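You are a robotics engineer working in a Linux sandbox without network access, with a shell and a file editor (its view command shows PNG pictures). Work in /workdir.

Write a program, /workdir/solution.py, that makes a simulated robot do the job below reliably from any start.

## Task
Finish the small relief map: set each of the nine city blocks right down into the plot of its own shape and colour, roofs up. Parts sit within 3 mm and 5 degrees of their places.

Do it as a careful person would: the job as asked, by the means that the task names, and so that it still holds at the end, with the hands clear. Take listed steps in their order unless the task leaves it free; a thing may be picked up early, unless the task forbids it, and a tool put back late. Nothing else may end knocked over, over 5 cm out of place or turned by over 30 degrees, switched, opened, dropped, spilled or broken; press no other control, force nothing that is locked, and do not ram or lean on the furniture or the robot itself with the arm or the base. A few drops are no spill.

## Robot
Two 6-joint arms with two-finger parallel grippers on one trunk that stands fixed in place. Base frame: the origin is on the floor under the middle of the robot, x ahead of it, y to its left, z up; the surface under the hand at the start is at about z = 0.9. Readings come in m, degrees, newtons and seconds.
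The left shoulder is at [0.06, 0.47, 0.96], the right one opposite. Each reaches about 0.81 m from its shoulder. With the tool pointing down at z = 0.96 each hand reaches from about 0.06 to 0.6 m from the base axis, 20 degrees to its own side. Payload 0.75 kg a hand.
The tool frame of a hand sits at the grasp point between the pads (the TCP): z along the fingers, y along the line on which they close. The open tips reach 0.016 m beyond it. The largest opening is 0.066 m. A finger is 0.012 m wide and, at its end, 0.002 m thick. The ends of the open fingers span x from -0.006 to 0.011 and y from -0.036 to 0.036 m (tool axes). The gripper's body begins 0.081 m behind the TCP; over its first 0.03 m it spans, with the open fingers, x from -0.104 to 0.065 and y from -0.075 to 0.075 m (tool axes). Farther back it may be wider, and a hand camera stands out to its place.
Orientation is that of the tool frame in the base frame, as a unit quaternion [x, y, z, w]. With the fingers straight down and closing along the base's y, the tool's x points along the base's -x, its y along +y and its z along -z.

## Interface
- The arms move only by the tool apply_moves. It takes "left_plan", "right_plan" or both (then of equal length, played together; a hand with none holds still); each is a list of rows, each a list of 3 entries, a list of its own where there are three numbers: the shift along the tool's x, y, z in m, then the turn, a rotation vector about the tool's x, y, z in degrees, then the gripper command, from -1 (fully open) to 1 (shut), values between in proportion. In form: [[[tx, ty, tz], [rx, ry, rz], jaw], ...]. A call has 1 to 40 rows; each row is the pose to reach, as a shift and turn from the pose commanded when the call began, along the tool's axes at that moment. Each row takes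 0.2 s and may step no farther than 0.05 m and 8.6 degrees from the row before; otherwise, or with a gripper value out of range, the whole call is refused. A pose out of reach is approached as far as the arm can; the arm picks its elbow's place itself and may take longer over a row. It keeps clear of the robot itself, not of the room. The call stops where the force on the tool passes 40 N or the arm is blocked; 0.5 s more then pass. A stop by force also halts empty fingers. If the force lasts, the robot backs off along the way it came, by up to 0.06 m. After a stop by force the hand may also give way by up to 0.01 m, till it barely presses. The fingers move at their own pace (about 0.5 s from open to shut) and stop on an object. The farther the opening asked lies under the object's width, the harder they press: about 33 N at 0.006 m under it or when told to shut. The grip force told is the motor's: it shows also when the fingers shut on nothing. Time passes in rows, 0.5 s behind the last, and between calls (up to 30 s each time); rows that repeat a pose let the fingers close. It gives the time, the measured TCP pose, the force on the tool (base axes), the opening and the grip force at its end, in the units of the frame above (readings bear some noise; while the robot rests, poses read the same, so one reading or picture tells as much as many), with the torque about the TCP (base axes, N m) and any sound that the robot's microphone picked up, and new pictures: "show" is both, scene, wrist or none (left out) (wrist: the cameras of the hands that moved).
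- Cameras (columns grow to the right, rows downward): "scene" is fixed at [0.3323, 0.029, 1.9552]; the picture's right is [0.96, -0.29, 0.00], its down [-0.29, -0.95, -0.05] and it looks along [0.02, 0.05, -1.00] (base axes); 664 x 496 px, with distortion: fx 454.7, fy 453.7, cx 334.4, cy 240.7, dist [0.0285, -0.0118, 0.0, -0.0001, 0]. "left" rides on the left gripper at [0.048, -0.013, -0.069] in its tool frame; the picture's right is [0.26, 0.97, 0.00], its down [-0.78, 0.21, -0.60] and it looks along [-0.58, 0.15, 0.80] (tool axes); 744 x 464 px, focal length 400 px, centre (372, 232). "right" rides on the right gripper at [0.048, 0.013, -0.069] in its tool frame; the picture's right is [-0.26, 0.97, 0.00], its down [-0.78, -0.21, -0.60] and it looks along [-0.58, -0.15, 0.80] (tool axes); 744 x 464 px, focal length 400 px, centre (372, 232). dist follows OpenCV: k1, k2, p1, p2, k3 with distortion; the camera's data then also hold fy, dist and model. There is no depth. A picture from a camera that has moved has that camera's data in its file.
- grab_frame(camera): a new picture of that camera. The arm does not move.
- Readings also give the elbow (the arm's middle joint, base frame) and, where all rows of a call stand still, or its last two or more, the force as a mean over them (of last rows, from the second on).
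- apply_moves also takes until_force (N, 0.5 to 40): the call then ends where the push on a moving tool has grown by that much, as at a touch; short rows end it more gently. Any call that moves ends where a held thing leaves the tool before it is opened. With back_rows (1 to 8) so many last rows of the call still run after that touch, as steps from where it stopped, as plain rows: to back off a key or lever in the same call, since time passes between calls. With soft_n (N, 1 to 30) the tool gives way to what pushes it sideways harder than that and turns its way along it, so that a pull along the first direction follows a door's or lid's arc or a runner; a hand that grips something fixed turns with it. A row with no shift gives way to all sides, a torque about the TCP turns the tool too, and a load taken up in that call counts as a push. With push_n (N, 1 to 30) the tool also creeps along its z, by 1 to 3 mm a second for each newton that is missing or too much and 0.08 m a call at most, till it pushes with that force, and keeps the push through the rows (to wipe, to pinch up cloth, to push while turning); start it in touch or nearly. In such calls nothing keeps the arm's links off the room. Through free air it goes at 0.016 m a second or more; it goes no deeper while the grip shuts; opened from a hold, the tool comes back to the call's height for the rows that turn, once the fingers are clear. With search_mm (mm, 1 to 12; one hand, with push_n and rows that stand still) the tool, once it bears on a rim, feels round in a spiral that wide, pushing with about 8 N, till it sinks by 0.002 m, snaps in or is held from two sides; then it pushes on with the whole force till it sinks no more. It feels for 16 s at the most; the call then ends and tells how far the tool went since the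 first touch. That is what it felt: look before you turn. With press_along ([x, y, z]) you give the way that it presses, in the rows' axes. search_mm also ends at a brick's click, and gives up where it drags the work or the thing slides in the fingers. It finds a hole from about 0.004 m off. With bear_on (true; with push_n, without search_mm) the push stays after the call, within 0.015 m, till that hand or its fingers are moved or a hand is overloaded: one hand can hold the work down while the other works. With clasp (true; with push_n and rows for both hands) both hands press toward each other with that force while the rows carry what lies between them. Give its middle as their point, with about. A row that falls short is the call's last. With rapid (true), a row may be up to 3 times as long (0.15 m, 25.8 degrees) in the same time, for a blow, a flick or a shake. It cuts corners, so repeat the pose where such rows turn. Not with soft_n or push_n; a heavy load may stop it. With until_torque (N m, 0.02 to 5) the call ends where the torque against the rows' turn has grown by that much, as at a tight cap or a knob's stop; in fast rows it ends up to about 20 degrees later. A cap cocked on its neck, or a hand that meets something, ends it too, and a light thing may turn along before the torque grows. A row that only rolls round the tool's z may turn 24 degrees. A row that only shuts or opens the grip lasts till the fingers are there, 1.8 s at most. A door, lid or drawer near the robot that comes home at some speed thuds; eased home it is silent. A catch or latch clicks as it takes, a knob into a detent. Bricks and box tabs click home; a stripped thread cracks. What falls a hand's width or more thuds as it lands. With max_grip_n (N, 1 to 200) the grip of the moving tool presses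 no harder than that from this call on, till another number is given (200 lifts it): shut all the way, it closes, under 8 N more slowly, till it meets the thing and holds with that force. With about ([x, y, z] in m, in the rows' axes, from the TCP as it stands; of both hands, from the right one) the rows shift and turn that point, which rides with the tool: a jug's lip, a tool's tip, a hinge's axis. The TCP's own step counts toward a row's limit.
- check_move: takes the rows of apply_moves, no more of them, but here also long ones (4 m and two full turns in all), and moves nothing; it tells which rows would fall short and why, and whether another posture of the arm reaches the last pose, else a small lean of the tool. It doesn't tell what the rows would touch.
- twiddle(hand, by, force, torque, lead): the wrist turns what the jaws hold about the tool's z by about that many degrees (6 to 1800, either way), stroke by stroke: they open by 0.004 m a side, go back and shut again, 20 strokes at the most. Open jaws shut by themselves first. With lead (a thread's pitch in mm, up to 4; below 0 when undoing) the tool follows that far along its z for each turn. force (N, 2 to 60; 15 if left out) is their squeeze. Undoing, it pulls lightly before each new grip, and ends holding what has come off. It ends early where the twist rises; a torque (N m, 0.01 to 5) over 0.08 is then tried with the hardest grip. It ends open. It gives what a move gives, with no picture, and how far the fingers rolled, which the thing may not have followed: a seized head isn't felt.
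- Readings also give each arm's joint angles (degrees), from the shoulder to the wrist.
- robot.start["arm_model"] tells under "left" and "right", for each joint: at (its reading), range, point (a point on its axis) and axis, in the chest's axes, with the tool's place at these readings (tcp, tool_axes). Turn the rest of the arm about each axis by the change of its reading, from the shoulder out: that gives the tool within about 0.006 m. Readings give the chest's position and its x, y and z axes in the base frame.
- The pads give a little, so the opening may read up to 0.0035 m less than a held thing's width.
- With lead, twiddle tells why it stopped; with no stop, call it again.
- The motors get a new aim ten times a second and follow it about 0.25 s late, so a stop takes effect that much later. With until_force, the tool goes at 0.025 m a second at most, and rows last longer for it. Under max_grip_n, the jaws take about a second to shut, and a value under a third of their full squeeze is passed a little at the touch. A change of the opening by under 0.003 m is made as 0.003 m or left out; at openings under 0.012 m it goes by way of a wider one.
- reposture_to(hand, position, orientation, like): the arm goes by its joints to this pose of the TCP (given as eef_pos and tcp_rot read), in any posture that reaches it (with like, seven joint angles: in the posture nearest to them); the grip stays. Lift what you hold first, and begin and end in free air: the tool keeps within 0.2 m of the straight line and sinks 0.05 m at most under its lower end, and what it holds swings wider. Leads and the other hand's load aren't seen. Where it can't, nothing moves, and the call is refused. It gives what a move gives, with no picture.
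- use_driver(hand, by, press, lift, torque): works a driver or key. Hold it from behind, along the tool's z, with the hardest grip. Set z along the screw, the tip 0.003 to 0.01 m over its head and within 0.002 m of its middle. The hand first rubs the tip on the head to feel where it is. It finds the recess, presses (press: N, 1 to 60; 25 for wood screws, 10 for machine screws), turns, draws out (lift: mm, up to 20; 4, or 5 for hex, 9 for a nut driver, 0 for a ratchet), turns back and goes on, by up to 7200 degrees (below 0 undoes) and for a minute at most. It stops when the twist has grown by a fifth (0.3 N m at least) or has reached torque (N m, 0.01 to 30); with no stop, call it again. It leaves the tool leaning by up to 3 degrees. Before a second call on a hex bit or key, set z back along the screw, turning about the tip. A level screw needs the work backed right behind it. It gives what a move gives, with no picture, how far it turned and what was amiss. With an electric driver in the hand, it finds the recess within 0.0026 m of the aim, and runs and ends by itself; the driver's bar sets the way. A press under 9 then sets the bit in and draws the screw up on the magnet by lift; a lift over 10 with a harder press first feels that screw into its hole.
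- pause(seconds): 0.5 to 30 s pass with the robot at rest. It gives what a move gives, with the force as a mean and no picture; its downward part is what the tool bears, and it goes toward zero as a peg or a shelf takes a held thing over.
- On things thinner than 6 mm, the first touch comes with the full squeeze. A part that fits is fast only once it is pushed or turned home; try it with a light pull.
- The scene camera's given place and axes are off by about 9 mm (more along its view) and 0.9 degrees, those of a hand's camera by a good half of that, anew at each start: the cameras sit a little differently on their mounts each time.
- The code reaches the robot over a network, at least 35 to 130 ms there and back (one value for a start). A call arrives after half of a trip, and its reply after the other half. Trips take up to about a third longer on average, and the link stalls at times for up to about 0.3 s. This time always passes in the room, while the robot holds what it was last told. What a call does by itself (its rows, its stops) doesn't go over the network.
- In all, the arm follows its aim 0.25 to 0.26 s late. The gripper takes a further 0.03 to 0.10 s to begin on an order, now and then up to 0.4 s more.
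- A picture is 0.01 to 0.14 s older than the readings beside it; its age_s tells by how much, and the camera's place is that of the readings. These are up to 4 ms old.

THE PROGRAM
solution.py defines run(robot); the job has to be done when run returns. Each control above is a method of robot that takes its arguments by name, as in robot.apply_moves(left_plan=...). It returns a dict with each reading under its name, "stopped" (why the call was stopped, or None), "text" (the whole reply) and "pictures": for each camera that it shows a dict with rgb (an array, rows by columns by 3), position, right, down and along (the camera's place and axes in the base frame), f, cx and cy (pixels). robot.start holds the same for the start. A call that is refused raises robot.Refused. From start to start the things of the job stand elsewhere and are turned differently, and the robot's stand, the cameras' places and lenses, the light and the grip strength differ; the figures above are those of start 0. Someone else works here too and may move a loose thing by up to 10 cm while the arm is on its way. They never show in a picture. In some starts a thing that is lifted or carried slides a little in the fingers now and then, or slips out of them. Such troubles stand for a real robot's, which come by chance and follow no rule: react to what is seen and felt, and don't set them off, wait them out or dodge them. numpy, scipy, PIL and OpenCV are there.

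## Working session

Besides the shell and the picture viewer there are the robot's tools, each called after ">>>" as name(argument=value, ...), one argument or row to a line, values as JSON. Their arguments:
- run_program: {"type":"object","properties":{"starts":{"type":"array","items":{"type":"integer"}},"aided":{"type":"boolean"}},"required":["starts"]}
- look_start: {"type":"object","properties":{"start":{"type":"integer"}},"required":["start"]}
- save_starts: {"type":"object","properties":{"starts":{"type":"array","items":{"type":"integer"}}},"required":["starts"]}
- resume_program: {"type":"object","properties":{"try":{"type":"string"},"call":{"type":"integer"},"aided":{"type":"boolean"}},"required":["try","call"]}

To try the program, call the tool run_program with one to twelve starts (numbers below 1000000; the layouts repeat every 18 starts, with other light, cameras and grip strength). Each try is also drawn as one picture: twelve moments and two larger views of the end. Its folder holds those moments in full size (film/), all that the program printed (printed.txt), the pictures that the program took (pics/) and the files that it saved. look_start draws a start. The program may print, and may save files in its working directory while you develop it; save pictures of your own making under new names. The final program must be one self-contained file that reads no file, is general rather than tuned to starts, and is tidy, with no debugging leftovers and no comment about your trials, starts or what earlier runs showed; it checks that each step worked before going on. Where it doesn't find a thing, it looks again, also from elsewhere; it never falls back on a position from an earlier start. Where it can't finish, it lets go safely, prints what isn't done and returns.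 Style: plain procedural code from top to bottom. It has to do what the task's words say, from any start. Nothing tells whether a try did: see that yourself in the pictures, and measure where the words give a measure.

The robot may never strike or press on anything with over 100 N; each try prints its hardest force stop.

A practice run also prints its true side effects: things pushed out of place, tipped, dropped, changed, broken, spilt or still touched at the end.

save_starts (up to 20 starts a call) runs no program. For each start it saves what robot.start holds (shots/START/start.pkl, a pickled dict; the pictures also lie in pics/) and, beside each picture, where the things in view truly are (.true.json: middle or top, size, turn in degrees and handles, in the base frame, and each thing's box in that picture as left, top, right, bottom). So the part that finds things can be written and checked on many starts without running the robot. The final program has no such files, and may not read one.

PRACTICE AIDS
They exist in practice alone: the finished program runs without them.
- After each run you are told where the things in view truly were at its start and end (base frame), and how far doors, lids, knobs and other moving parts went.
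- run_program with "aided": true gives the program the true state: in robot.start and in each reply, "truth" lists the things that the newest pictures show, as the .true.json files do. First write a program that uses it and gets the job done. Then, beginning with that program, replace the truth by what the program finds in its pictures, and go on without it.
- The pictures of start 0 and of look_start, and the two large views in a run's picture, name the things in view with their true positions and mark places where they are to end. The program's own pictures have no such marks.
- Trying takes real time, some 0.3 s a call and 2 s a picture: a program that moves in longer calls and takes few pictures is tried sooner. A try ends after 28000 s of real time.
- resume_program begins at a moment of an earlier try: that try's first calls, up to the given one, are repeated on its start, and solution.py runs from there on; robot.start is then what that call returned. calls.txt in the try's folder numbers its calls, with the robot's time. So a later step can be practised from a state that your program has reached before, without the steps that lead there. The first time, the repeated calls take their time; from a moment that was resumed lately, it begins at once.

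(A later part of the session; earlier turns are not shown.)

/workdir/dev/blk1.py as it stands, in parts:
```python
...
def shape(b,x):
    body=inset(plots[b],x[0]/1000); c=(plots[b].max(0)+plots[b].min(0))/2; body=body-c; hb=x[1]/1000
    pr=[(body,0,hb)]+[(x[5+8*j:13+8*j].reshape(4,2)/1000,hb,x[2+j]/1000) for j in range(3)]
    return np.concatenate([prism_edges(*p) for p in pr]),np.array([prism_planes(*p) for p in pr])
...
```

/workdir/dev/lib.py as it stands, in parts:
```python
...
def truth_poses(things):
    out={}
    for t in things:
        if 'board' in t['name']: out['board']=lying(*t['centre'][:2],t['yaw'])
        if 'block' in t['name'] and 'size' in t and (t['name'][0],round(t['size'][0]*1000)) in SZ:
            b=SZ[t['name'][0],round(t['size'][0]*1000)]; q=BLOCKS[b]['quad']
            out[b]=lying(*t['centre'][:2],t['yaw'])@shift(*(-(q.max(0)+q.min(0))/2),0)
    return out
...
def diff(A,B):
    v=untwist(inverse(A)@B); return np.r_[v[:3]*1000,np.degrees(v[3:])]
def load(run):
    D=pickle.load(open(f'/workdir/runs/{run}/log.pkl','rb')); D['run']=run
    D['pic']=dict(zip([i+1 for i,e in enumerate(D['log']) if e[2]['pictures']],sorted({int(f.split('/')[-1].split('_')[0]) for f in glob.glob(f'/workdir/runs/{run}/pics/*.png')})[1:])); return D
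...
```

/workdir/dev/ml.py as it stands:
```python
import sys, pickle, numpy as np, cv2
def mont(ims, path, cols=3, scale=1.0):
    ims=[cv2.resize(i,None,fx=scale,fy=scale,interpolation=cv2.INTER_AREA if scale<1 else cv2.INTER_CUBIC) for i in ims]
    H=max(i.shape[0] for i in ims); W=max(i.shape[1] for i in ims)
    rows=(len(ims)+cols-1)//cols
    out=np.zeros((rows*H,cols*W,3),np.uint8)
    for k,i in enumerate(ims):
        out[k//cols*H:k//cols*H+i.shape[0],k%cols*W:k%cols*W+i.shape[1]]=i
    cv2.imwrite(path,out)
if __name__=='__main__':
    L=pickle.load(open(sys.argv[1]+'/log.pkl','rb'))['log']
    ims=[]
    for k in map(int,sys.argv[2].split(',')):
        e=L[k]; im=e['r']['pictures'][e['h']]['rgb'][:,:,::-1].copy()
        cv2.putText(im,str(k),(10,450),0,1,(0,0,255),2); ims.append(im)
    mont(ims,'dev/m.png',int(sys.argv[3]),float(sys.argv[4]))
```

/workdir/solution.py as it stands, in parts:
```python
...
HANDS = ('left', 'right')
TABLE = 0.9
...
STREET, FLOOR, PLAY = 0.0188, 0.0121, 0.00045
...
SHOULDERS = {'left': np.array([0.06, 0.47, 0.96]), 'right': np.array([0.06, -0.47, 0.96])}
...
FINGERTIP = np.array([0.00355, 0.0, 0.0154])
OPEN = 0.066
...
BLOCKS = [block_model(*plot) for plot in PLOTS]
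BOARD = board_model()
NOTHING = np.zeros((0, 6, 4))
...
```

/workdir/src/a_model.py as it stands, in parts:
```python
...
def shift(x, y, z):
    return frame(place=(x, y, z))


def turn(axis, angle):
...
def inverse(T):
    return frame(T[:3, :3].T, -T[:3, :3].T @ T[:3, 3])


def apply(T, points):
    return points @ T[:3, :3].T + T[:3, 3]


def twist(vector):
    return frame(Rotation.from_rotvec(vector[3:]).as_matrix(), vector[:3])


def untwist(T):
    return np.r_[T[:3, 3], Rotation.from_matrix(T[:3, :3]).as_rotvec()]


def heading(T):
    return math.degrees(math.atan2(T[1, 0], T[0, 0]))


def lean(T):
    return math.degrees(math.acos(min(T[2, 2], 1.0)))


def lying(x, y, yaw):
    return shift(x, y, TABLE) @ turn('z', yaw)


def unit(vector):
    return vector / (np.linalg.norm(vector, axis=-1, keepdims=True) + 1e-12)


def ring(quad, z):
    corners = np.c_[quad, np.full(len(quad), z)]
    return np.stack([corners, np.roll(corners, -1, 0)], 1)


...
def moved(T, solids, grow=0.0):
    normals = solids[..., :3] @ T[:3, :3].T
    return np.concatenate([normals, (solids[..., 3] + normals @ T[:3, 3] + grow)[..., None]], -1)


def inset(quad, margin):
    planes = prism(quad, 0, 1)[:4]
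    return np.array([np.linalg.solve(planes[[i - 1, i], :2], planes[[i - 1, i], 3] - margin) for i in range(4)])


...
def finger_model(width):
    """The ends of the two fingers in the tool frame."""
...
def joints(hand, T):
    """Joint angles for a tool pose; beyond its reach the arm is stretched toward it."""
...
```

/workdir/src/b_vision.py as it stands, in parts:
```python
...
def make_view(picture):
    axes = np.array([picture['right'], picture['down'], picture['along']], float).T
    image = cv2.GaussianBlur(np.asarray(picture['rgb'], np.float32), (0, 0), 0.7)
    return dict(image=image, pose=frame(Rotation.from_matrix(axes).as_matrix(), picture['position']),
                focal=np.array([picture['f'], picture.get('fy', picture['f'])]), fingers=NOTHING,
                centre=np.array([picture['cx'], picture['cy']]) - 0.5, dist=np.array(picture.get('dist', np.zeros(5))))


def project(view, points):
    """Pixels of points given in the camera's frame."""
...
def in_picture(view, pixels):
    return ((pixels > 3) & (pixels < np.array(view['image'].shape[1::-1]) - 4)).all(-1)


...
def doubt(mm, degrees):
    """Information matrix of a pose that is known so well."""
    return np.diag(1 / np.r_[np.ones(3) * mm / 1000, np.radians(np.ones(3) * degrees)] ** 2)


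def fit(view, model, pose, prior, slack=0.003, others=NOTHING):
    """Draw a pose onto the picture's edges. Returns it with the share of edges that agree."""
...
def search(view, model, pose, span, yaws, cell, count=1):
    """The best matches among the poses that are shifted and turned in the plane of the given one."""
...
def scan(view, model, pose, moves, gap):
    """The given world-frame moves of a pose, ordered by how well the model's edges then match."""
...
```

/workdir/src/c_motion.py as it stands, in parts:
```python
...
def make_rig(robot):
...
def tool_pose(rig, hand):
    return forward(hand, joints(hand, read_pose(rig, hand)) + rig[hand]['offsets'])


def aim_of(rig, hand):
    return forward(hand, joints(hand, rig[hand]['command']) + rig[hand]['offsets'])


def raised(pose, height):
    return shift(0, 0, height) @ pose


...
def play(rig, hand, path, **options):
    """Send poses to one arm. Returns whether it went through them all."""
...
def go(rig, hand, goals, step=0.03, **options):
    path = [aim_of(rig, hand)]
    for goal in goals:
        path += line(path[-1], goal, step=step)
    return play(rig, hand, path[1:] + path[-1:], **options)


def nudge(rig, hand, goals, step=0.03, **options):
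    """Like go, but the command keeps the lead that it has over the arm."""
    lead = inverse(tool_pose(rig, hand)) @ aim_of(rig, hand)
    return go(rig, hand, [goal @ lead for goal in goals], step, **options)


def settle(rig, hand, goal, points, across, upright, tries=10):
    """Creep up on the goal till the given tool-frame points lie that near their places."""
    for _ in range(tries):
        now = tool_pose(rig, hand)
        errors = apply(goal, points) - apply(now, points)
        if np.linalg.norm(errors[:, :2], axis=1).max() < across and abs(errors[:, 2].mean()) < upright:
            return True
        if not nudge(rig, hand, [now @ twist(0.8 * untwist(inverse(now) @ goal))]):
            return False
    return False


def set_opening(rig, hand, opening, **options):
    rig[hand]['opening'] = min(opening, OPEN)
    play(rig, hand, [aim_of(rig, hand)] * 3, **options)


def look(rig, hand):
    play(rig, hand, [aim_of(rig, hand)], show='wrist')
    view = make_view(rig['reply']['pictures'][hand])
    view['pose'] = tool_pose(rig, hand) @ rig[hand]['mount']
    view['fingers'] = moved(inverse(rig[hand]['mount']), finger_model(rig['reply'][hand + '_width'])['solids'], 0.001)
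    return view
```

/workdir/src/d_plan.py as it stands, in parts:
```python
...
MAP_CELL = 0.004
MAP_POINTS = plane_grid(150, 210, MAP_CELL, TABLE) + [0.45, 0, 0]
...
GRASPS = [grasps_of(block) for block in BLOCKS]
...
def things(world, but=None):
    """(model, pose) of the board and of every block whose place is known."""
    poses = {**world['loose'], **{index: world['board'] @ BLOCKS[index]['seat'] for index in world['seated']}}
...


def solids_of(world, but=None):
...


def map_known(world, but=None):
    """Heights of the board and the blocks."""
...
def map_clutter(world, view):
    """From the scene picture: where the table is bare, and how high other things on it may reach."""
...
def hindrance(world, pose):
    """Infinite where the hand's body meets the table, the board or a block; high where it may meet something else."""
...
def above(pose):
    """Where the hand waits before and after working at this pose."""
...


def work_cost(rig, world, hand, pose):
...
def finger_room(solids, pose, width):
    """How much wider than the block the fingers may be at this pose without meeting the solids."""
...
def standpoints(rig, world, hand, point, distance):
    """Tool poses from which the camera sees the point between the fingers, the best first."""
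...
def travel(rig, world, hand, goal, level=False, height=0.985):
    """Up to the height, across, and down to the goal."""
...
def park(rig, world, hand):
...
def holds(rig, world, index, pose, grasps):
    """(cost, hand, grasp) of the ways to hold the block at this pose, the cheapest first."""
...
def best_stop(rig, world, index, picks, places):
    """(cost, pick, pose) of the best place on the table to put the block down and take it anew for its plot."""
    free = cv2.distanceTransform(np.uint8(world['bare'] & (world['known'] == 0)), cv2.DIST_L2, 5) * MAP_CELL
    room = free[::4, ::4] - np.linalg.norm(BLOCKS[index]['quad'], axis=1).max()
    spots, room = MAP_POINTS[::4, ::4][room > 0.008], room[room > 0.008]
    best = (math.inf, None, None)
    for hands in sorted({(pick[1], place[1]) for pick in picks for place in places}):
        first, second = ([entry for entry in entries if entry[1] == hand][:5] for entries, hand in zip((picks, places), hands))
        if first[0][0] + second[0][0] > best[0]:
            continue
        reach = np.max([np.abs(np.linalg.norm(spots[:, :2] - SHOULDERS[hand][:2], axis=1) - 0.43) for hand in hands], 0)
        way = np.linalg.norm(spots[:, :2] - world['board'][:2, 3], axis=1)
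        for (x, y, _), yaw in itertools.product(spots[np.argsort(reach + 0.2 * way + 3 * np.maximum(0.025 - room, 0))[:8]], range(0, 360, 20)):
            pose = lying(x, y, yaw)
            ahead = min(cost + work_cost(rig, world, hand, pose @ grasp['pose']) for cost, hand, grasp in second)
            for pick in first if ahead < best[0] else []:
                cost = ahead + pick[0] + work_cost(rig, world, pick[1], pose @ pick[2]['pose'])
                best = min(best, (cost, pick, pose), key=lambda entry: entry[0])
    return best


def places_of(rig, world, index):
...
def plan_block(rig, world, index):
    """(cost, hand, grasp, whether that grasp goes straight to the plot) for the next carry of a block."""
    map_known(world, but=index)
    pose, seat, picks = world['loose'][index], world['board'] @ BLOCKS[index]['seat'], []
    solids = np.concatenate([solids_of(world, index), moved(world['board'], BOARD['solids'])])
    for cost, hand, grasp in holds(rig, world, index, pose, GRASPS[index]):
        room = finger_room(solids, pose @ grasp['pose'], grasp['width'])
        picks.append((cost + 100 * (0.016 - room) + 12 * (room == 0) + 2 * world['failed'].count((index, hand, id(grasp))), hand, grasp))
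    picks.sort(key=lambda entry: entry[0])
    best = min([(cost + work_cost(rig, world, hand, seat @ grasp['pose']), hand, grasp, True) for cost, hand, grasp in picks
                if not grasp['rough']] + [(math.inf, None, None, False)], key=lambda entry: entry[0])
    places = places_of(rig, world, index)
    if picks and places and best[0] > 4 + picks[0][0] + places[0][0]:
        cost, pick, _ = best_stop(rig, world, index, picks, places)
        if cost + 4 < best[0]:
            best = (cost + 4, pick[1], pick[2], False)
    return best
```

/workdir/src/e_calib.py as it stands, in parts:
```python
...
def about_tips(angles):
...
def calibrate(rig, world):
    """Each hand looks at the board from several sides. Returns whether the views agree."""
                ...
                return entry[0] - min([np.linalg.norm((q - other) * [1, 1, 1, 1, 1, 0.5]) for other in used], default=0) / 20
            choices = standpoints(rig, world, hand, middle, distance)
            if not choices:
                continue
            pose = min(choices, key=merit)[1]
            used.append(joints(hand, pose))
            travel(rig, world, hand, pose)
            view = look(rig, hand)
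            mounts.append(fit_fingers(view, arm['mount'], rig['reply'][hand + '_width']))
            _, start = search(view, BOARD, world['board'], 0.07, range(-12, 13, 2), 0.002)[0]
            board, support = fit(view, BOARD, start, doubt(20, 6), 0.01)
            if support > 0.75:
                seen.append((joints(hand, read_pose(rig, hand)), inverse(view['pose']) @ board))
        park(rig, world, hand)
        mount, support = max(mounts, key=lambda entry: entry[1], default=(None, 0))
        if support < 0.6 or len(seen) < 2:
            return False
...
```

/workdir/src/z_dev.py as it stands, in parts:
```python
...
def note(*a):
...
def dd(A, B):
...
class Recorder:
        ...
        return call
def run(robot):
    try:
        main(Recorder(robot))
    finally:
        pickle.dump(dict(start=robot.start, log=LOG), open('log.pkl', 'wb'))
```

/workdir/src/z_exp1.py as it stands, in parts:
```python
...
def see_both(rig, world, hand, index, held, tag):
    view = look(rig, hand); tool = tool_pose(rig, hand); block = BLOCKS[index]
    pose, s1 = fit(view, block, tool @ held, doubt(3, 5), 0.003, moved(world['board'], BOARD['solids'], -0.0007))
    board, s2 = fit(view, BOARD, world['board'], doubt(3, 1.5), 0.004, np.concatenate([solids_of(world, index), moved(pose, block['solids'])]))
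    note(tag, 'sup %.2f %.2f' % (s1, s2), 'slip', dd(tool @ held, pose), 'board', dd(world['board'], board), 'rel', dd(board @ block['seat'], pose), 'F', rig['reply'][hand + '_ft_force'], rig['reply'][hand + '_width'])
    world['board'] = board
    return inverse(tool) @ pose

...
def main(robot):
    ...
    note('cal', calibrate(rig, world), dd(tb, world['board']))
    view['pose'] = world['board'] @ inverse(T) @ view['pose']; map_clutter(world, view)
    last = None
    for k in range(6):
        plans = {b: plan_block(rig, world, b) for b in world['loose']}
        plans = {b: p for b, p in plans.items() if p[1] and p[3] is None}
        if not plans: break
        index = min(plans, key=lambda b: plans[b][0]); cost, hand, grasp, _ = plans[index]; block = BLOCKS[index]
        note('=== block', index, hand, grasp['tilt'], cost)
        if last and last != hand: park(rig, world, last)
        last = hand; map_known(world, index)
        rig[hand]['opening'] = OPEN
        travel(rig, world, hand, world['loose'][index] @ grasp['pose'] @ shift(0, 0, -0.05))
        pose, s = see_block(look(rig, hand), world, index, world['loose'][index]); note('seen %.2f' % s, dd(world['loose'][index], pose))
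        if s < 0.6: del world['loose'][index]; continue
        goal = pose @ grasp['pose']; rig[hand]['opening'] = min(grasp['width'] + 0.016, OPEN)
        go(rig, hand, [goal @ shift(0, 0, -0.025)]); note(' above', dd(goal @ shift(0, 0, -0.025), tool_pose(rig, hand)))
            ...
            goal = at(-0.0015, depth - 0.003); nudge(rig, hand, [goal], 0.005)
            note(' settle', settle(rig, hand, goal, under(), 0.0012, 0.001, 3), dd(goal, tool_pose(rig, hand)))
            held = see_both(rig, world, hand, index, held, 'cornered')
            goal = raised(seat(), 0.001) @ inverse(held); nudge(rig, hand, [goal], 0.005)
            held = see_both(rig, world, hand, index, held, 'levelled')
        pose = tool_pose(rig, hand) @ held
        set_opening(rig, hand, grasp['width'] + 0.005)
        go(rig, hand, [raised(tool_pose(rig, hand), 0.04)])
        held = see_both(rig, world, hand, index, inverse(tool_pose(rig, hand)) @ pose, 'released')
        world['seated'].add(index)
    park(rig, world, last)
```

```bash
cd /workdir; cat > dev/t2.py <<'EOF'
exec(open('/workdir/dev/lib.py').read())
class R: pass
for s in range(18):
    st=pickle.load(open(f'shots/{s}/start.pkl','rb')); tr=truth_poses(json.load(open(f'shots/{s}/pics/000_scene.true.json'))['things'])
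    v=make_view(st['pictures']['scene']); rb=R(); rb.start=st; rig=make_rig(rb)
    c=search(v,BOARD,tr['board'],0.04,range(-4,5,2),0.003); T,sup=fit(v,BOARD,c[0][1],doubt([5,5,3],[.3,.3,3]),0.005)
    v['pose']=tr['board']@inverse(lying(*T[:2,3],heading(T)))@v['pose']
    world=dict(board=tr.pop('board'),loose=tr,seated=set(),failed=[]); map_clutter(world,v)
    world['loose']={}; world['seated']=set(range(9)); out=''
    for b in range(9):
        map_known(world,b); p=places_of(rig,world,b); out+=' %d:%d%s%.1f'%(b,len(p),p[0][1][0] if p else '-',p[0][0] if p else 99)
    print(s,world['board'][:2,3],round(heading(world['board'])),out)
    if s in (6,14):
        map_known(world,5)
        for h in HANDS:
            for g in GRASPS[5]:
                if g['rough']: continue
                P=world['board']@BLOCKS[5]['seat']@g['pose']; q=joints(h,P)
                if q[2]>15: print('   ',h,round(math.degrees(math.asin(P[2,0]))),q.round(),hindrance(world,P))
EOF
python dev/t2.py
```

```text
0 [0.4  0.03] -92  0:9l0.0 1:8l0.2 2:9r0.1 3:13l0.0 4:14l0.0 5:13r0.0 6:17l0.0 7:18l0.0 8:17r0.0
1 [ 0.45 -0.1 ] 10  0:15r0.0 1:8r0.0 2:4r0.4 3:19r0.0 4:11r0.0 5:6r0.2 6:15r0.0 7:13r0.0 8:7r0.0
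2 [ 0.4  -0.16] -91  0:8r0.0 1:13r0.0 2:15r0.0 3:12r0.0 4:15r0.0 5:15r0.0 6:18r2.7 7:18r0.0 8:15r0.0
3 [ 0.41 -0.14] -174  0:11r0.0 1:15r0.0 2:15r0.2 3:11r0.0 4:13r0.0 5:15r0.2 6:6r0.0 7:11r0.1 8:15r0.2
4 [ 0.39 -0.1 ] -90  0:9r0.1 1:12r0.0 2:14r0.0 3:12r0.0 4:16r0.0 5:15r0.0 6:18l0.0 7:19r0.0 8:16r0.0
5 [ 0.44 -0.05] -95  0:4r1.2 1:5r0.2 2:9r0.0 3:9l0.2 4:10r0.0 5:11r0.0 6:14l0.0 7:14r0.0 8:16r0.0
6 [ 0.42 -0.06] -102  0:4r0.6 1:7r0.0 2:11r0.0 3:10l0.2 4:12r0.0 5:13r0.0 6:15l0.0 7:17r0.0 8:16r0.0
    left 40 [ -50.   58.   29.  -32.   69. -124.] inf
    right -20 [ 40.  19.  90.  15.  56. -45.] 0.0
    right -10 [ 43.  23.  81.   6.  68. -38.] 0.0
    right 0 [ 46.  30.  70.   0.  80. -33.] 0.0
    right 10 [ 48.  37.  58.  -5.  93. -31.] 0.0
    right 20 [ 50.  46.  43. -10. 108. -31.] 0.0
    right 28 [ 51.  58.  24. -15. 123. -33.] 0.0
    right -20 [ 49.  44.  46. -10. 106. 149.] 0.0
    right -10 [ 47.  36.  61.  -5.  92. 149.] 0.0
    right 0 [ 45.  28.  73.  -0.  79. 146.] 0.0
    right 10 [ 43.  22.  83.   6.  67. 142.] 0.0
    right 20 [ 40.  18.  92.  15.  55. 134.] 0.0
    right 28 [ 37.  15.  99.  25.  47. 124.] 0.0
    right 35 [ 35.  13. 104.  37.  42. 113.] 0.0
    right 40 [ 34.  13. 108.  46.  39. 103.] 0.0
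7 [ 0.37 -0.14] -86  0:13r0.0 1:14r0.0 2:15r0.0 3:13r0.0 4:18r0.0 5:15r0.0 6:20r0.0 7:19r0.0 8:15r0.0
8 [ 0.41 -0.15] -94  0:8r1.2 1:13r0.0 2:15r0.0 3:11r0.0 4:14r0.0 5:15r0.0 6:17r0.0 7:18r0.0 8:15r0.0
9 [0.45 0.04] -89  0:7l0.2 1:4l0.7 2:3r0.7 3:11l0.0 4:10l0.1 5:8r0.2 6:14l0.0 7:14l0.0 8:13r0.0
10 [ 0.47 -0.1 ] -92  0:2r1.0 1:6r0.2 2:9r0.0 3:5r0.2 4:9r0.0 5:13r0.0 6:12r0.0 7:13r0.0 8:15r0.0
11 [ 0.4  -0.04] 165  0:12r0.0 1:18r0.0 2:20r0.0 3:8r0.0 4:15r0.0 5:22r0.0 6:3l0.7 7:12l0.2 8:18l0.0
12 [ 0.47 -0.11] 0  0:14r0.0 1:7r0.2 2:2r0.7 3:17r0.0 4:10r0.0 5:5r0.2 6:15r0.0 7:13r0.0 8:7r0.0
13 [ 0.38 -0.11] 5  0:20r0.0 1:16r0.0 2:8r0.0 3:19r0.0 4:14r0.0 5:10r0.0 6:15r0.0 7:15r0.0 8:12r0.0
14 [ 0.45 -0.05] -88  0:4l1.2 1:5r0.6 2:7r0.0 3:9r0.6 4:10r0.1 5:11r0.0 6:15l0.0 7:14r0.0 8:15r0.0
    left 40 [ -49.   64.   16.  -25.   68. -139.] inf
    right -20 [ 35.  29.  74.  18.  67. -63.] 0.0
    right -10 [ 39.  33.  65.   8.  76. -56.] 0.0
    right 0 [ 42.  39.  55.   0.  87. -51.] 0.0
    right 10 [ 45.  46.  42.  -7.  99. -49.] 0.0
    right -20 [ 47.  56.  24. -15. 113. 130.] 0.0
    right -10 [ 44.  45.  44.  -8.  98. 131.] 0.0
    right 0 [ 41.  38.  57.  -0.  86. 128.] 0.0
    right 10 [ 38.  32.  67.   8.  75. 123.] 0.0
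    right 20 [ 35.  28.  75.  18.  67. 116.] 0.0
    right 28 [ 32.  26.  81.  28.  61. 108.] 0.0
    right 35 [29. 25. 85. 37. 58. 99.] 0.0
    right 40 [28. 25. 88. 44. 57. 93.] 0.0
15 [ 0.47 -0.14] 88  0:15r0.0 1:14r0.0 2:11r0.0 3:13r0.0 4:11r0.0 5:7r0.0 6:12r0.0 7:8r0.0 8:4r0.6
16 [ 0.43 -0.06] -97  0:4r0.6 1:7r0.2 2:11r0.0 3:10l0.3 4:12r0.0 5:13r0.0 6:15l0.0 7:16r0.0 8:15r0.0
17 [ 0.4  -0.09] -101  0:7r0.2 1:10r0.0 2:14r0.0 3:13r0.0 4:13r0.0 5:15r0.0 6:16l0.0 7:18r0.0 8:16r0.0
```

```bash
cd /workdir; cat > dev/t2.py <<'EOF'
exec(open('/workdir/dev/lib.py').read())
class R: pass
for s in (6,14):
    st=pickle.load(open(f'shots/{s}/start.pkl','rb')); tr=truth_poses(json.load(open(f'shots/{s}/pics/000_scene.true.json'))['things'])
    v=make_view(st['pictures']['scene']); rb=R(); rb.start=st; rig=make_rig(rb)
    c=search(v,BOARD,tr['board'],0.04,range(-4,5,2),0.003); T,sup=fit(v,BOARD,c[0][1],doubt([5,5,3],[.3,.3,3]),0.005)
    v['pose']=tr['board']@inverse(lying(*T[:2,3],heading(T)))@v['pose']
    world=dict(board=tr.pop('board'),loose=tr,seated=set(),failed=[]); map_clutter(world,v)
    world['loose']={5:tr[5]}; world['seated']=set(range(9))-{5}; map_known(world,5)
    picks=holds(rig,world,5,tr[5],GRASPS[5]); places=places_of(rig,world,5); print(tr[5][:2,3],[(round(p[0],1),p[1]) for p in picks[:6]],[(round(p[0],1),p[1]) for p in places[:6]])
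    free = cv2.distanceTransform(np.uint8(world['bare'] & (world['known'] == 0)), cv2.DIST_L2, 5) * MAP_CELL
    room = free[::4, ::4] - np.linalg.norm(BLOCKS[5]['quad'], axis=1).max()
    spots, room = MAP_POINTS[::4, ::4][room > 0.008], room[room > 0.008]
    reach = np.max([np.abs(np.linalg.norm(spots[:, :2] - SHOULDERS[hand][:2], axis=1) - 0.43) for hand in HANDS], 0)
    way = np.linalg.norm(spots[:, :2] - world['board'][:2, 3], axis=1); o=np.argsort(reach + 0.2 * way + 3 * np.maximum(0.025 - room, 0))[:8]
    print(np.c_[spots[o,:2],reach[o],room[o]].round(3)*1000)
    print(best_stop(rig,world,5,picks,places)[0])
    cv2.imwrite('/tmp/m%d.png'%s,cv2.resize(np.uint8(np.dstack([world['clutter']*1200,world['bare']*80,world['known']*6000]))[::-1],None,fx=2,fy=2))
mont([cv2.imread('/tmp/m%d.png'%s) for s in (6,14)],'dev/m.png',2,0.7)
EOF
python dev/t2.py
```

```text
[0.5  0.24] [(0.0, 'left'), (0.0, 'left'), (0.1, 'left'), (0.1, 'left'), (0.2, 'left'), (0.5, 'left')] [(0.0, 'right'), (0.0, 'right'), (0.1, 'right'), (0.1, 'right'), (0.2, 'right'), (0.5, 'right')]
[[362. 136. 247.  24.]
 [378. 136. 254.  27.]
 [394. 136. 262.  30.]
 [362. 152. 261.  28.]
 [410. 136. 270.  34.]
 [442. 120. 273.  25.]
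 [346. 120. 226.  10.]
 [426. 120. 264.  22.]]
inf
[0.49 0.25] [(0.0, 'left'), (0.0, 'left'), (0.1, 'left'), (0.1, 'left'), (0.2, 'left'), (0.2, 'left')] [(0.0, 'right'), (0.1, 'right'), (0.1, 'right'), (0.2, 'right'), (0.5, 'right'), (0.6, 'right')]
[[362. 120. 233.  20.]
 [362. 136. 247.  28.]
 [378. 120. 240.  20.]
 [378. 136. 254.  36.]
 [394. 120. 248.  20.]
 [394. 136. 262.  36.]
 [346. 120. 226.  12.]
 [362. 152. 261.  28.]]
inf
```

```bash
cd /workdir; python - <<'EOF'
import cv2,sys
sys.path.insert(0,'dev')
from ml import mont
mont([cv2.imread('/tmp/m6.png'),cv2.imread('shots/6/pics/000_scene.png'),cv2.imread('/tmp/m14.png'),cv2.imread('shots/14/pics/000_scene.png')],'dev/m.png',4,0.6)
EOF
```

```text
(no output)
```

View /workdir/dev/m.png

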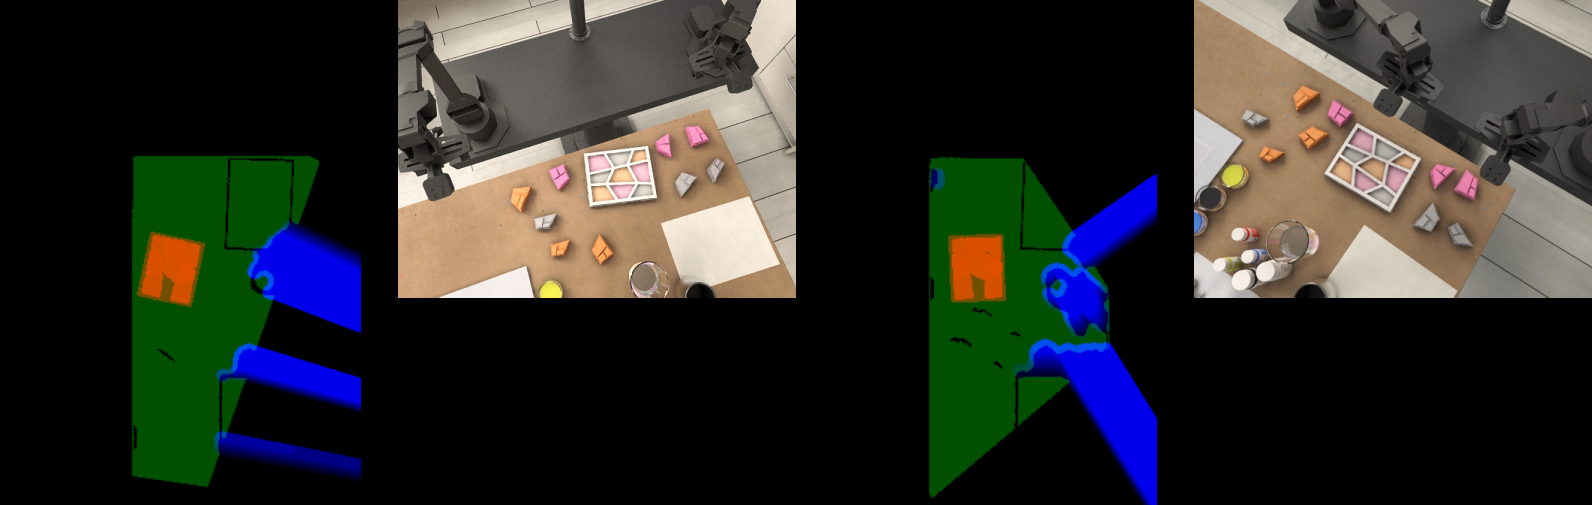

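```bash
cd /workdir; python - <<'EOF'
s=open('src/d_plan.py').read()
s=s.replace("if entry[1] == hand][:5]","if entry[1] == hand][:16]").replace("np.maximum(0.025 - room, 0))[:8]]","np.maximum(0.02 - room, 0))[:12]]")
s=s.replace("""            for pick in first if ahead < best[0] else []:
""","""            for pick in [pick for pick in first if ahead + pick[0] < best[0]]:
""")
s=s.replace("range(0, 360, 20)):\n            pose = lying","range(0, 360, 15)):\n            pose = lying")
open('src/d_plan.py','w').write(s)
s=open('src/c_motion.py').read()
a=s.index('def settle('); b=s.index('def set_opening(')
s=s[:a]+'''def settle(rig, hand, goal, points, across, upright, tries=10):
    """Creep up on the goal till the given tool-frame points lie that near their places, or the arm does not follow."""
    lead = (aim_of(rig, hand) - tool_pose(rig, hand))[:3, 3]
    for left in range(tries, -1, -1):
        now = tool_pose(rig, hand)
        errors = apply(goal, points) - apply(now, points)
        if np.linalg.norm(errors[:, :2], axis=1).max() < across and abs(errors[:, 2].mean()) < upright:
            return True
        if not left or np.linalg.norm((aim_of(rig, hand) - now)[:3, 3] - lead) > 0.016:
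            return False
        if not nudge(rig, hand, [now @ twist(0.8 * untwist(inverse(now) @ goal))]):
            return False


'''+s[b:]
s=s.replace('''def set_opening(rig, hand, opening, **options):
    rig[hand]['opening'] = min(opening, OPEN)
    play(rig, hand, [aim_of(rig, hand)] * 3, **options)
''','''def set_opening(rig, hand, opening):
    rig[hand]['opening'] = min(opening, OPEN)
    play(rig, hand, [aim_of(rig, hand)] * 3)


def gap_of(rig, hand):
    return rig['reply'][hand + '_width']
''').replace("finger_model(rig['reply'][hand + '_width'])","finger_model(gap_of(rig, hand))")
open('src/c_motion.py','w').write(s)
s=open('src/e_calib.py').read()
s=s.replace("rig['reply'][hand + '_width']","gap_of(rig, hand)")
open('src/e_calib.py','w').write(s)
EOF
cat > src/f_see.py <<'EOF'


# ---------------------------------------------------------------- finding things

SURE = 0.74
SLIDES = np.array([shift(x, 0, z) @ about_tips([0, pitch, 0]) for x in np.arange(-0.02, 0.021, 0.002)
                   for z in np.arange(-0.01, 0.011, 0.002) for pitch in range(-24, 25, 4)])
SWIVELS = np.array([shift(x, y, z) @ about_tips([roll, 0, yaw]) for x in (-0.004, 0, 0.004) for y in (-0.004, -0.002, 0, 0.002, 0.004)
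                    for z in (-0.004, 0, 0.004) for roll in range(-20, 21, 5) for yaw in range(-18, 19, 3)])


def first_of(entry):
    return entry[0]


def best_fit(view, model, starts, prior, others, good=0.9, slack=0.003):
    """Fit from each start in turn, till one is good."""
    best = (None, -1.0)
    for start in starts:
        best = max(best, fit(view, model, start, prior, slack, others), key=lambda entry: entry[1])
        if best[1] > good:
            break
    return best


def see_held(view, world, index, tool, held):
    """The pose of the block in the fingers, even if it has slid, or None."""
    block, streets, pose = BLOCKS[index], moved(world['board'], BOARD['solids'], -0.0007), tool @ held
    for moves in (SLIDES, SWIVELS, SLIDES):
        starts = scan(view, block, pose, tool @ moves @ inverse(tool), 5)
        found, support = best_fit(view, block, [pose, *starts[:6]], doubt(3, 5), streets, 0.88)
        note('    held %.2f' % support, dd(tool @ held, found))
        if support > SURE:
            return found
        pose = found
    return None


def see_board(view, world, others):
    """The board as this picture shows it, or None. The world keeps it lying flat."""
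    for span, yaws, cell in ((0.02, np.arange(-6, 6.1, 1.5), 0.0015), (0.13, range(-44, 45, 2), 0.002)):
        starts = [world['board']] + [pose for _, pose in search(view, BOARD, world['board'], span, yaws, cell, 3)]
        board, support = best_fit(view, BOARD, starts, doubt([4, 4, 0.8], [0.3, 0.3, 2]), others, 0.96)
        note('    board %.2f' % support, dd(world['board'], board))
        if support > 0.8:
            world['board'] = shift(*board[:2, 3], world['board'][2, 3]) @ turn('z', heading(board))
            return board
    return None


def see_block(view, world, index, pose, span=0.012):
    """The pose of a block that lies about there, or None."""
    starts = [start for _, start in search(view, BLOCKS[index], pose, span, range(-15, 16, 3), 0.001, 2)]
    others = np.concatenate([solids_of(world, index), moved(world['board'], BOARD['solids'], -0.001)])
    flat = lean(pose) < 3 and pose[2, 3] < TABLE + 0.005
    found, support = best_fit(view, BLOCKS[index], starts + [pose], doubt([3, 3, 2], [1, 1, 4]) if flat else doubt(4, 5), others)
    note('    block %d %.2f' % (index, support), dd(pose, found))
    return found if support > SURE else None


def underside(seat, index, pose):
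    """The corners of a block's underside about its seat."""
    return apply(inverse(seat) @ pose, ring(BLOCKS[index]['quad'], 0)[:, 0])


def forget(world, index):
    world['seated'].discard(index)
    world['loose'].pop(index, None)


def book(world, board, index, pose):
    """Enter a block as set or as loose; guesses that had another block there are dropped."""
    forget(world, index)
    for other, guess in list(world['loose'].items()):
        if np.linalg.norm((guess - pose)[:3, 3] * [1, 1, 2]) < 0.026:
            forget(world, other)
    corners = underside(board @ BLOCKS[index]['seat'], index, pose)
    if np.abs(corners[:, :2] - BLOCKS[index]['quad']).max() < 0.003 and corners[:, 2].max() < 0.0033:
        world['seated'].add(index)
    else:
        world['loose'][index] = pose


def missing(world):
    return [index for index in range(len(BLOCKS)) if index not in world['seated'] and index not in world['loose']]


def scene_view(rig, world):
    """A scene picture with both hands out of the way, and the board's place in it, or None."""
    for hand in HANDS:
        park(rig, world, hand)
    view = make_view(rig['robot'].grab_frame(camera='scene')['pictures']['scene'])
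    view['pose'] = world['scene_error'] @ view['pose']
    starts = [pose for _, pose in search(view, BOARD, lying(0.48, 0, 0), (0.3, 0.5), range(0, 360, 3), 0.003, 3)]
    board, support = best_fit(view, BOARD, starts, doubt([5, 5, 3], [0.3, 0.3, 3]), NOTHING, 0.75, 0.005)
    note('scene board %.2f' % support, dd(world['board'], board))
    return view, lying(*board[:2, 3], heading(board)) if support > 0.6 else None


def scene_guesses(view, world, index):
    """(score, pose) of the places in the scene picture that look like this block and are not taken by another."""
    block, guesses = BLOCKS[index], []
    taken = [pose[:2, 3] for model, pose in things(world, index)[1:]]
    for _, pose in search(view, block, lying(0.5, 0, 0), (0.3, 0.62), range(0, 360, 8), 0.003, 10):
        if all(np.linalg.norm(pose[:2, 3] - place) > 0.025 for place in taken):
            score, pose = search(view, block, pose, 0.008, range(-8, 9, 4), 0.002)[0]
            pose, support = fit(view, block, pose, doubt([3, 3, 1], [0.3, 0.3, 5]))
            on_board = (np.abs((inverse(world['board']) @ pose)[:2, 3]) < BOARD['quad'][2]).all()
            guesses.append((score + 0.5 * support - 0.35 * on_board, lying(*pose[:2, 3], heading(pose))))
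    return sorted(guesses, key=first_of, reverse=True)


def survey(world, view):
    """Give each missing block the place in the scene picture that suits it best."""
    guesses = [(score, index, pose) for index in missing(world) for score, pose in scene_guesses(view, world, index)]
    for score, index, pose in sorted(guesses, key=first_of, reverse=True):
        taken = [other[:2, 3] for other in world['loose'].values()] + [place for owner, place in world['empty'] if owner == index]
        if score > 0.6 and index in missing(world) and all(np.linalg.norm(pose[:2, 3] - place) > 0.025 for place in taken):
            world['loose'][index] = pose
            note('  scene block %d %.2f' % (index, score), pose[:2, 3], heading(pose))


def hunt(view, world, index, point, heights):
    """The pose of a block anywhere about the point, flat or leaning, or None."""
    block, others = BLOCKS[index], np.concatenate([solids_of(world, index), moved(world['board'], BOARD['solids'], -0.001)])
    hits = [hit for z in heights for hit in search(view, block, shift(*point[:2], TABLE + z), 0.11, range(0, 360, 6), 0.002, 2)]
    starts = [pose for score, pose in sorted(hits, key=first_of, reverse=True)[:6] if score > 0.35]
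    pose, support = best_fit(view, block, starts, doubt(5, 6), others, 0.88, 0.004)
    for start in starts[:3] if len(heights) > 1 and support < 0.88 else []:
        leaning = [start @ turn('z', yaw) @ turn('x', angle) @ turn('z', -yaw) for angle in (12, 24) for yaw in range(0, 360, 45)]
        pose, support = max((pose, support), best_fit(view, block, leaning, doubt(8, 10), others, 0.88, 0.006), key=lambda entry: entry[1])
    note('    hunt %d %.2f' % (index, support), None if pose is None else (pose[:3, 3].round(3), round(lean(pose))))
    return pose if support > SURE + 0.04 else None


def look_at(rig, world, point, turn_number=0):
    """A picture of the place by the hand that gets there best; later turns look from other sides. None if no hand can."""
    map_known(world)
    choices = sorted([(cost, hand, pose) for hand in HANDS for cost, pose in standpoints(rig, world, hand, point, 0.21)], key=first_of)
    if not choices:
        return None
    _, hand, pose = choices[5 * turn_number % len(choices)]
    park(rig, world, HANDS[1 - HANDS.index(hand)])
    rig[hand]['opening'] = OPEN
    travel(rig, world, hand, pose)
    return look(rig, hand)


def look_for(rig, world, index, point):
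    """Look for a block about the point, and note the other loose blocks in sight. Returns whether it was found."""
    forget(world, index)
    for turn_number in range(2):
        view = look_at(rig, world, np.r_[point[:2], TABLE + 0.02], turn_number)
        if view is None:
            break
        board = see_board(view, world, solids_of(world)) if np.linalg.norm(point[:2] - world['board'][:2, 3]) < 0.14 else None
        for other in [other for other in range(len(BLOCKS)) if other not in world['seated']]:
            pose = hunt(view, world, other, point, (0, 0.01, 0.019, 0.028, 0.037) if other == index else (0,))
            if pose is not None:
                book(world, world['board'] if board is None else board, other, pose)
        if index not in missing(world):
            return True
    world['empty'].append((index, point[:2]))
    return False


def check_board(rig, world):
    """Look at every block that was set. Returns whether all of them still sit in their plots."""
    unseen = set(world['seated'])
    for turn_number in range(4):
        seats = [(world['board'] @ BLOCKS[index]['seat'])[:3, 3] for index in unseen]
        view = look_at(rig, world, np.mean(seats, 0), turn_number) if unseen else None
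        board = None if view is None else see_board(view, world, solids_of(world))
        for index in [] if board is None else sorted(unseen):
            seat = board @ BLOCKS[index]['seat']
            if in_picture(view, project(view, apply(inverse(view['pose']) @ seat, BLOCKS[index]['patch']))).all():
                pose = see_block(view, world, index, seat, 0.005)
                if pose is not None:
                    book(world, board, index, pose)
                    unseen.remove(index)
    for index in unseen:
        look_for(rig, world, index, (world['board'] @ BLOCKS[index]['seat'])[:3, 3])
    return len(world['seated']) == len(BLOCKS)
EOF
cat > src/g_work.py <<'EOF'


# ---------------------------------------------------------------- handling a block
# 'load' tells which block a hand holds, its pose in the tool frame and, over the
# board, where its seat was last seen.

DEPTH = STREET - FLOOR


def holding(rig, load):
    return gap_of(rig, load['hand']) > 0.02


def load_pose(rig, load):
    return tool_pose(rig, load['hand']) @ load['held']


def bring(rig, load, pose, across, upright, tries):
    """Creep till the corners of the held block are that near to where this pose has them."""
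    corners = apply(load['held'], ring(BLOCKS[load['index']]['quad'], 0)[:, 0])
    return settle(rig, load['hand'], pose @ inverse(load['held']), corners, across, upright, tries)


def watch(rig, world, load, with_board=True):
    """Look at the held block and at the board. Returns whether they were found."""
    hand, index = load['hand'], load['index']
    view, tool = look(rig, hand), tool_pose(rig, hand)
    pose = see_held(view, world, index, tool, load['held']) if holding(rig, load) else None
    if pose is None:
        return False
    load['held'] = inverse(tool) @ pose
    if with_board:
        board = see_board(view, world, np.concatenate([solids_of(world), moved(pose, BLOCKS[index]['solids'])]))
        if board is None:
            return False
        load['seat'] = board @ BLOCKS[index]['seat']
        note('   rel', dd(load['seat'], pose), 'F', rig['reply'][hand + '_ft_force'])
    return True


def withdraw(rig, hand):
    start = tool_pose(rig, hand)
    go(rig, hand, [start @ shift(0, 0, -0.02), above(start)], 0.02)


def pick_up(rig, world, hand, index, grasp):
    """Take a block and lift it. Returns the load, or None with the world brought up to date."""
    park(rig, world, HANDS[1 - HANDS.index(hand)])
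    rig[hand]['opening'], guess = OPEN, world['loose'][index]
    travel(rig, world, hand, above(guess @ grasp['pose']))
    pose = see_block(look(rig, hand), world, index, guess)
    note('   lead', dd(tool_pose(rig, hand), aim_of(rig, hand)))
    if pose is None:
        look_for(rig, world, index, guess[:3, 3])
        return None
    world['loose'][index], goal = pose, pose @ grasp['pose']
    if work_cost(rig, world, hand, goal) == math.inf:
        return None
    room = finger_room(np.concatenate([solids_of(world, index), moved(world['board'], BOARD['solids'])]), goal, grasp['width'])
    rig[hand]['opening'] = min(grasp['width'] + max(room, 0.005), OPEN)
    near, tips = goal @ shift(0, 0, -0.026), FINGERTIP + [[0, -0.025, 0], [0, 0.025, 0]]
    go(rig, hand, [near], 0.02)
    settle(rig, hand, near, tips, max(room / 6, 0.001), 0.004)
    nudge(rig, hand, [goal @ shift(0, 0, -0.002)], 0.01)
    settle(rig, hand, goal, tips, 0.0015, 0.0008, 8)
    note('   at grasp', dd(goal, tool_pose(rig, hand)), room)
    load = dict(hand=hand, index=index, held=inverse(tool_pose(rig, hand)) @ pose)
    if np.linalg.norm((goal - tool_pose(rig, hand))[:3, 3]) < 0.005:
        set_opening(rig, hand, 0)
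        note('   width %.1f %.1f' % (1000 * gap_of(rig, hand), 1000 * grasp['width']))
        if abs(gap_of(rig, hand) - grasp['width']) < 0.01:
            forget(world, index)
            go(rig, hand, [raised(goal, 0.028), above(goal)], 0.015)
            return load
    set_opening(rig, hand, rig[hand]['opening'] or grasp['width'] + 0.008)
    withdraw(rig, hand)
    look_for(rig, world, index, pose[:3, 3])
    return None


def tilted(block, corner, gap, height, part=1.0):
    """A block's pose about its seat, leaning toward a corner that is this high and this far from both its walls."""
    quad = block['quad']
    tip, axis = quad[corner], unit(quad[(corner + 1) % 4] - quad[corner - 1])
    angle = part * math.asin(0.006 / abs(np.linalg.det([axis, tip - quad[corner - 1]])))
    return shift(*inset(quad, gap)[corner], height) @ twist(np.r_[0, 0, 0, angle * axis, 0]) @ shift(*-tip, 0)


def corner_cost(rig, world, load, corner):
    """Best is a pointed corner whose push neither turns the board nor takes it farther from where it stood."""
    block = BLOCKS[load['index']]
    quad, seat = block['quad'], world['board'] @ block['seat']
    sides = unit(quad[[corner - 1, (corner + 1) % 4]] - quad[corner])
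    push = -unit(sides.sum(0))
    lever = abs(np.linalg.det([push, quad[corner] + block['seat'][:2, 3]]))
    astray = (world['board'] - world['origin'])[:2, 3] @ seat[:2, :2] @ push
    poses = [seat @ tilted(block, corner, 0.0025, DEPTH, part) @ inverse(load['held']) for part in (0, 1)]
    return (math.degrees(math.acos(sides[0] @ sides[1])) / 18 + lever / 0.06 + astray / 0.02 + 1.5 * load['tried'].count(corner)
            + max(work_cost(rig, world, load['hand'], pose) for pose in poses))


def insert(rig, world, load, corner):
    """Dip a corner into the plot, slide it home, and let the rest down. Returns whether the block is within its walls."""
    hand, index = load['hand'], load['index']
    block = BLOCKS[index]

    def at(gap, height, part=1.0):
        return load['seat'] @ tilted(block, corner, gap, height, part)

    def corners():
        return underside(load['seat'], index, load_pose(rig, load))

    go(rig, hand, [raised(at(0.0025, DEPTH), height) @ inverse(load['held']) for height in (0.022, 0.012)], 0.015)
    for _ in range(3):
        bring(rig, load, at(0.0025, DEPTH + 0.003), 0.0012, 0.0015, 8)
        if not watch(rig, world, load):
            return False
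        if np.abs(corners() - underside(load['seat'], index, at(0.0025, DEPTH + 0.003))).max() < 0.003:
            break
    else:
        return False
    bring(rig, load, at(0.0025, DEPTH + 0.002), 0.0012, 0.002, 4)
    bring(rig, load, at(0.0025, DEPTH - 0.0033), 0.0018, 0.001, 5)
    walls = block['solids'][0, [corner - 1 if corner else 3, corner]]
    for _ in range(3):
        bring(rig, load, at(-0.001, DEPTH - 0.0035), 0.0009, 0.0012, 4)
        if not watch(rig, world, load):
            return False
        gaps = walls[:, 3] - walls[:, :3] @ corners()[corner]
        note('   snug', gaps * 1000, corners()[:, 2] * 1000)
        if corners()[corner, 2] > DEPTH - 0.001 or gaps.min() < -0.0015:
            return False
        if gaps.max() < 0.0003:
            break
    nudge(rig, hand, [at(-0.0012, 0.0015, part) @ inverse(load['held']) for part in (0.8, 0.4)], 0.004)
    bring(rig, load, at(-0.0008, 0.001, 0), 0.002, 0.0012, 3)
    if not watch(rig, world, load):
        return False
    note('   level', corners()[:, 2] * 1000)
    return corners()[:, 2].max() < DEPTH - 0.0012 and np.abs(corners()[:, :2] - block['quad']).max() < 0.002


def set_into_plot(rig, world, load):
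    """Carry the load to its plot and set it in. Returns whether it was let go there."""
    hand, index = load['hand'], load['index']
    load['tried'] = []
    for _ in range(4):
        map_known(world, but=index)
        goal = world['board'] @ BLOCKS[index]['seat'] @ inverse(load['held'])
        if not holding(rig, load) or work_cost(rig, world, hand, goal) == math.inf:
            return False
        if load['tried']:
            go(rig, hand, [raised(tool_pose(rig, hand), 0.02), above(goal)], 0.015)
        else:
            travel(rig, world, hand, above(goal), level=True)
        if not watch(rig, world, load):
            return False
        cost, corner = min((corner_cost(rig, world, load, corner), corner) for corner in range(4))
        note('  corner', corner, '%.1f' % cost)
        if cost == math.inf:
            return False
        load['tried'].append(corner)
        if insert(rig, world, load, corner):
            set_opening(rig, hand, gap_of(rig, hand) + 0.006)
            withdraw(rig, hand)
            view = look(rig, hand)
            pose = see_block(view, world, index, load['seat'], 0.008)
            board = None if pose is None else see_board(view, world, np.concatenate([solids_of(world), moved(pose, BLOCKS[index]['solids'])]))
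            if board is None:
                look_for(rig, world, index, load['seat'][:3, 3])
            else:
                note('   released', dd(board @ BLOCKS[index]['seat'], pose))
                book(world, board, index, pose)
            return True
    return False


def put_down(rig, world, load, fallback):
    """Put the load down on the table, where it can best be taken for its plot. Returns whether it was let go there."""
    hand, index = load['hand'], load['index']
    map_known(world, but=index)
    _, _, pose = best_stop(rig, world, index, [(0, hand, dict(pose=inverse(load['held'])))], places_of(rig, world, index))
    pose = fallback if pose is None else pose
    note('  put down', pose[:3, 3], heading(pose))
    travel(rig, world, hand, above(pose @ inverse(load['held'])), level=True)
    watch(rig, world, load, with_board=False)
    if not holding(rig, load):
        return False
    go(rig, hand, [raised(pose, height) @ inverse(load['held']) for height in (0.028, 0.012)], 0.015)
    bring(rig, load, raised(pose, 0.0005), 0.004, 0.001, 5)
    note('   down', dd(pose, load_pose(rig, load)))
    world['loose'][index] = pose @ shift(*(inverse(pose) @ load_pose(rig, load))[:2, 3], 0)
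    set_opening(rig, hand, gap_of(rig, hand) + 0.012)
    withdraw(rig, hand)
    return True


def carry(rig, world, index, hand, grasp, to_plot):
    """One carry of a block, to its plot or to a stop on the way."""
    origin = world['loose'][index]
    load = pick_up(rig, world, hand, index, grasp)
    if load is None:
        world['failed'].append((index, hand, id(grasp)))
        return
    seen = watch(rig, world, load, with_board=False)
    if seen and to_plot and set_into_plot(rig, world, load):
        return
    if to_plot:
        world['failed'].append((index, hand, id(grasp)))
    if holding(rig, load) and put_down(rig, world, load, origin):
        return
    note('  LOST', index, tool_pose(rig, hand)[:3, 3])
    look_for(rig, world, index, load_pose(rig, load)[:3, 3])


# ---------------------------------------------------------------- the job

def prepare(rig, world):
    """Find the board, calibrate the arms on it and tie the scene camera to them. Returns whether that worked."""
    for _ in range(3):
        view, board = scene_view(rig, world)
        if board is None:
            continue
        world['board'] = board
        map_clutter(world, view)
        map_known(world)
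        if calibrate(rig, world):
            world['origin'] = world['board']
            view, board = scene_view(rig, world)
            if board is not None and np.linalg.norm((board - world['board'])[:3, 3]) < 0.06:
                world['scene_error'] = world['board'] @ inverse(board)
                view['pose'] = world['scene_error'] @ view['pose']
                survey(world, view)
                map_clutter(world, view)
                return True
    return False


def resurvey(rig, world):
    view, board = scene_view(rig, world)
    if board is not None and np.linalg.norm((board - world['board'])[:3, 3]) > 0.012:
        world['board'] = board
    survey(world, view)
    map_clutter(world, view)


def set_blocks(rig, world):
    """Carry blocks, the easiest first, till all are seen to sit in their plots or nothing more can be done."""
    idle = 0
    for _ in range(60):
        if len(world['seated']) == len(BLOCKS) and check_board(rig, world):
            return
        if missing(world) or idle:
            resurvey(rig, world)
        plans = [(*plan_block(rig, world, index), index) for index in world['loose']]
        cost, hand, grasp, to_plot, index = min(plans, key=first_of, default=(math.inf,) * 5)
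        if cost < math.inf:
            idle = 0
            note('=== block', index, hand, to_plot, '%.1f' % cost, grasp['pose'][2, :2], 'seated', sorted(world['seated']))
            map_known(world, but=index)
            carry(rig, world, index, hand, grasp, to_plot)
        elif idle < 3:
            idle += 1
            for index, pose in list(world['loose'].items()):
                look_for(rig, world, index, pose[:3, 3])
        else:
            return


def run(robot):
    rig = make_rig(robot)
    bare = np.zeros(MAP_POINTS.shape[:2], np.float32)
    world = dict(board=lying(0.48, 0, 0), scene_error=np.eye(4), loose={}, seated=set(), failed=[], empty=[], known=bare, clutter=bare)
    if prepare(rig, world):
        set_blocks(rig, world)
    else:
        print('The board was not found.')
    for hand in HANDS:
        park(rig, world, hand)
    left = ['%s block %d' % (block['colour'], index + 1) for index, block in enumerate(BLOCKS) if index not in world['seated']]
    print('Not set: %s.' % ', '.join(left) if left else 'All nine blocks sit in their plots.')
EOF
python - <<'EOF'
s=open('/workdir/src/z_dev.py').read()
s=s.replace("def run(robot):\n    try:\n        main(Recorder(robot))","main = run\ndef run(robot):\n    try:\n        main(Recorder(robot))")
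open('/workdir/src/z_dev.py','w').write(s)
s=open('/workdir/dev/lib.py').read()
s=s.replace("from ml import mont","from ml import mont\ndef note(*a): pass\ndef dd(A,B): return diff(A,B)")
open('/workdir/dev/lib.py','w').write(s)
EOF
cat > dev/t2.py <<'EOF'
exec(open('/workdir/dev/lib.py').read())
for b in (0,4):
  for c in range(4): print(b,c,apply(tilted(BLOCKS[b],c,0.0025,0.003),ring(BLOCKS[b]['quad'],0)[:,0])[:,2]*1000)
EOF
python dev/t2.py; python dev/t_plan.py 6 14 10 15; python dev/build.py dev
```

```text
0 0 [ 3.    9.   21.39  9.  ]
0 1 [ 9.    3.    9.   16.39]
0 2 [11.91  9.    3.    9.  ]
0 3 [ 9.   13.87  9.    3.  ]
4 0 [ 3.    9.   18.89  9.  ]
4 1 [ 9.    3.    9.   25.46]
4 2 [12.64  9.    3.    9.  ]
4 3 [ 9.   11.19  9.    3.  ]
[104, 48, 104, 64, 64, 56, 96, 64, 72]
6 8s  8R10/0(0.0) 4R10/0(0.0) 3L20/0(0.2) 0R28/0(0.6) 6R10/0(3.4) 7L10/0(4.2)> 7L20/0(0.2) 1L10/0(4.7)> 1R28/0(0.7) 5L10/0(4.7)> 5R28/0(0.7) 2R28/0(5.2)> 2R10/0(0.0)
14 3s  8R10/0(0.0) 2R10/0(0.0) 4R10/0(0.1) 7L20/0(0.3) 3L28/0(0.7) 6R28/0(0.8) 0R35/0(1.7) 1L10/0(4.7)> 1R28/0(0.7) 5L10/0(4.7)> 5R28/0(0.7)
10 7s  8R10/0(0.0) 4R10/0(0.0) 2R10/0(0.0) 1R28/0(0.6) 0R28/0(1.0) 5L10/0(4.0)> 5R10/0(0.0) 3L10/0(4.2)> 3R20/0(0.2) 7L28/0(5.2)> 7R20/0(0.2) 6R28/-11r(9.5)> 6R10/0(0.0)
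15 6s  0R10/0(0.0) 2R10/0(0.0) 4R0/0(0.1) 8R28/0(0.6) 1R20/0(1.3) 3L10/0(4.2)> 3R20/0(0.2) 5L10/12r(9.0)> 5R20/0(0.2) 6R28/0r(10.0)> 6R10/0(0.0) 7L40/15r(13.0)> 7R20/0(0.2)
1326 lines
```

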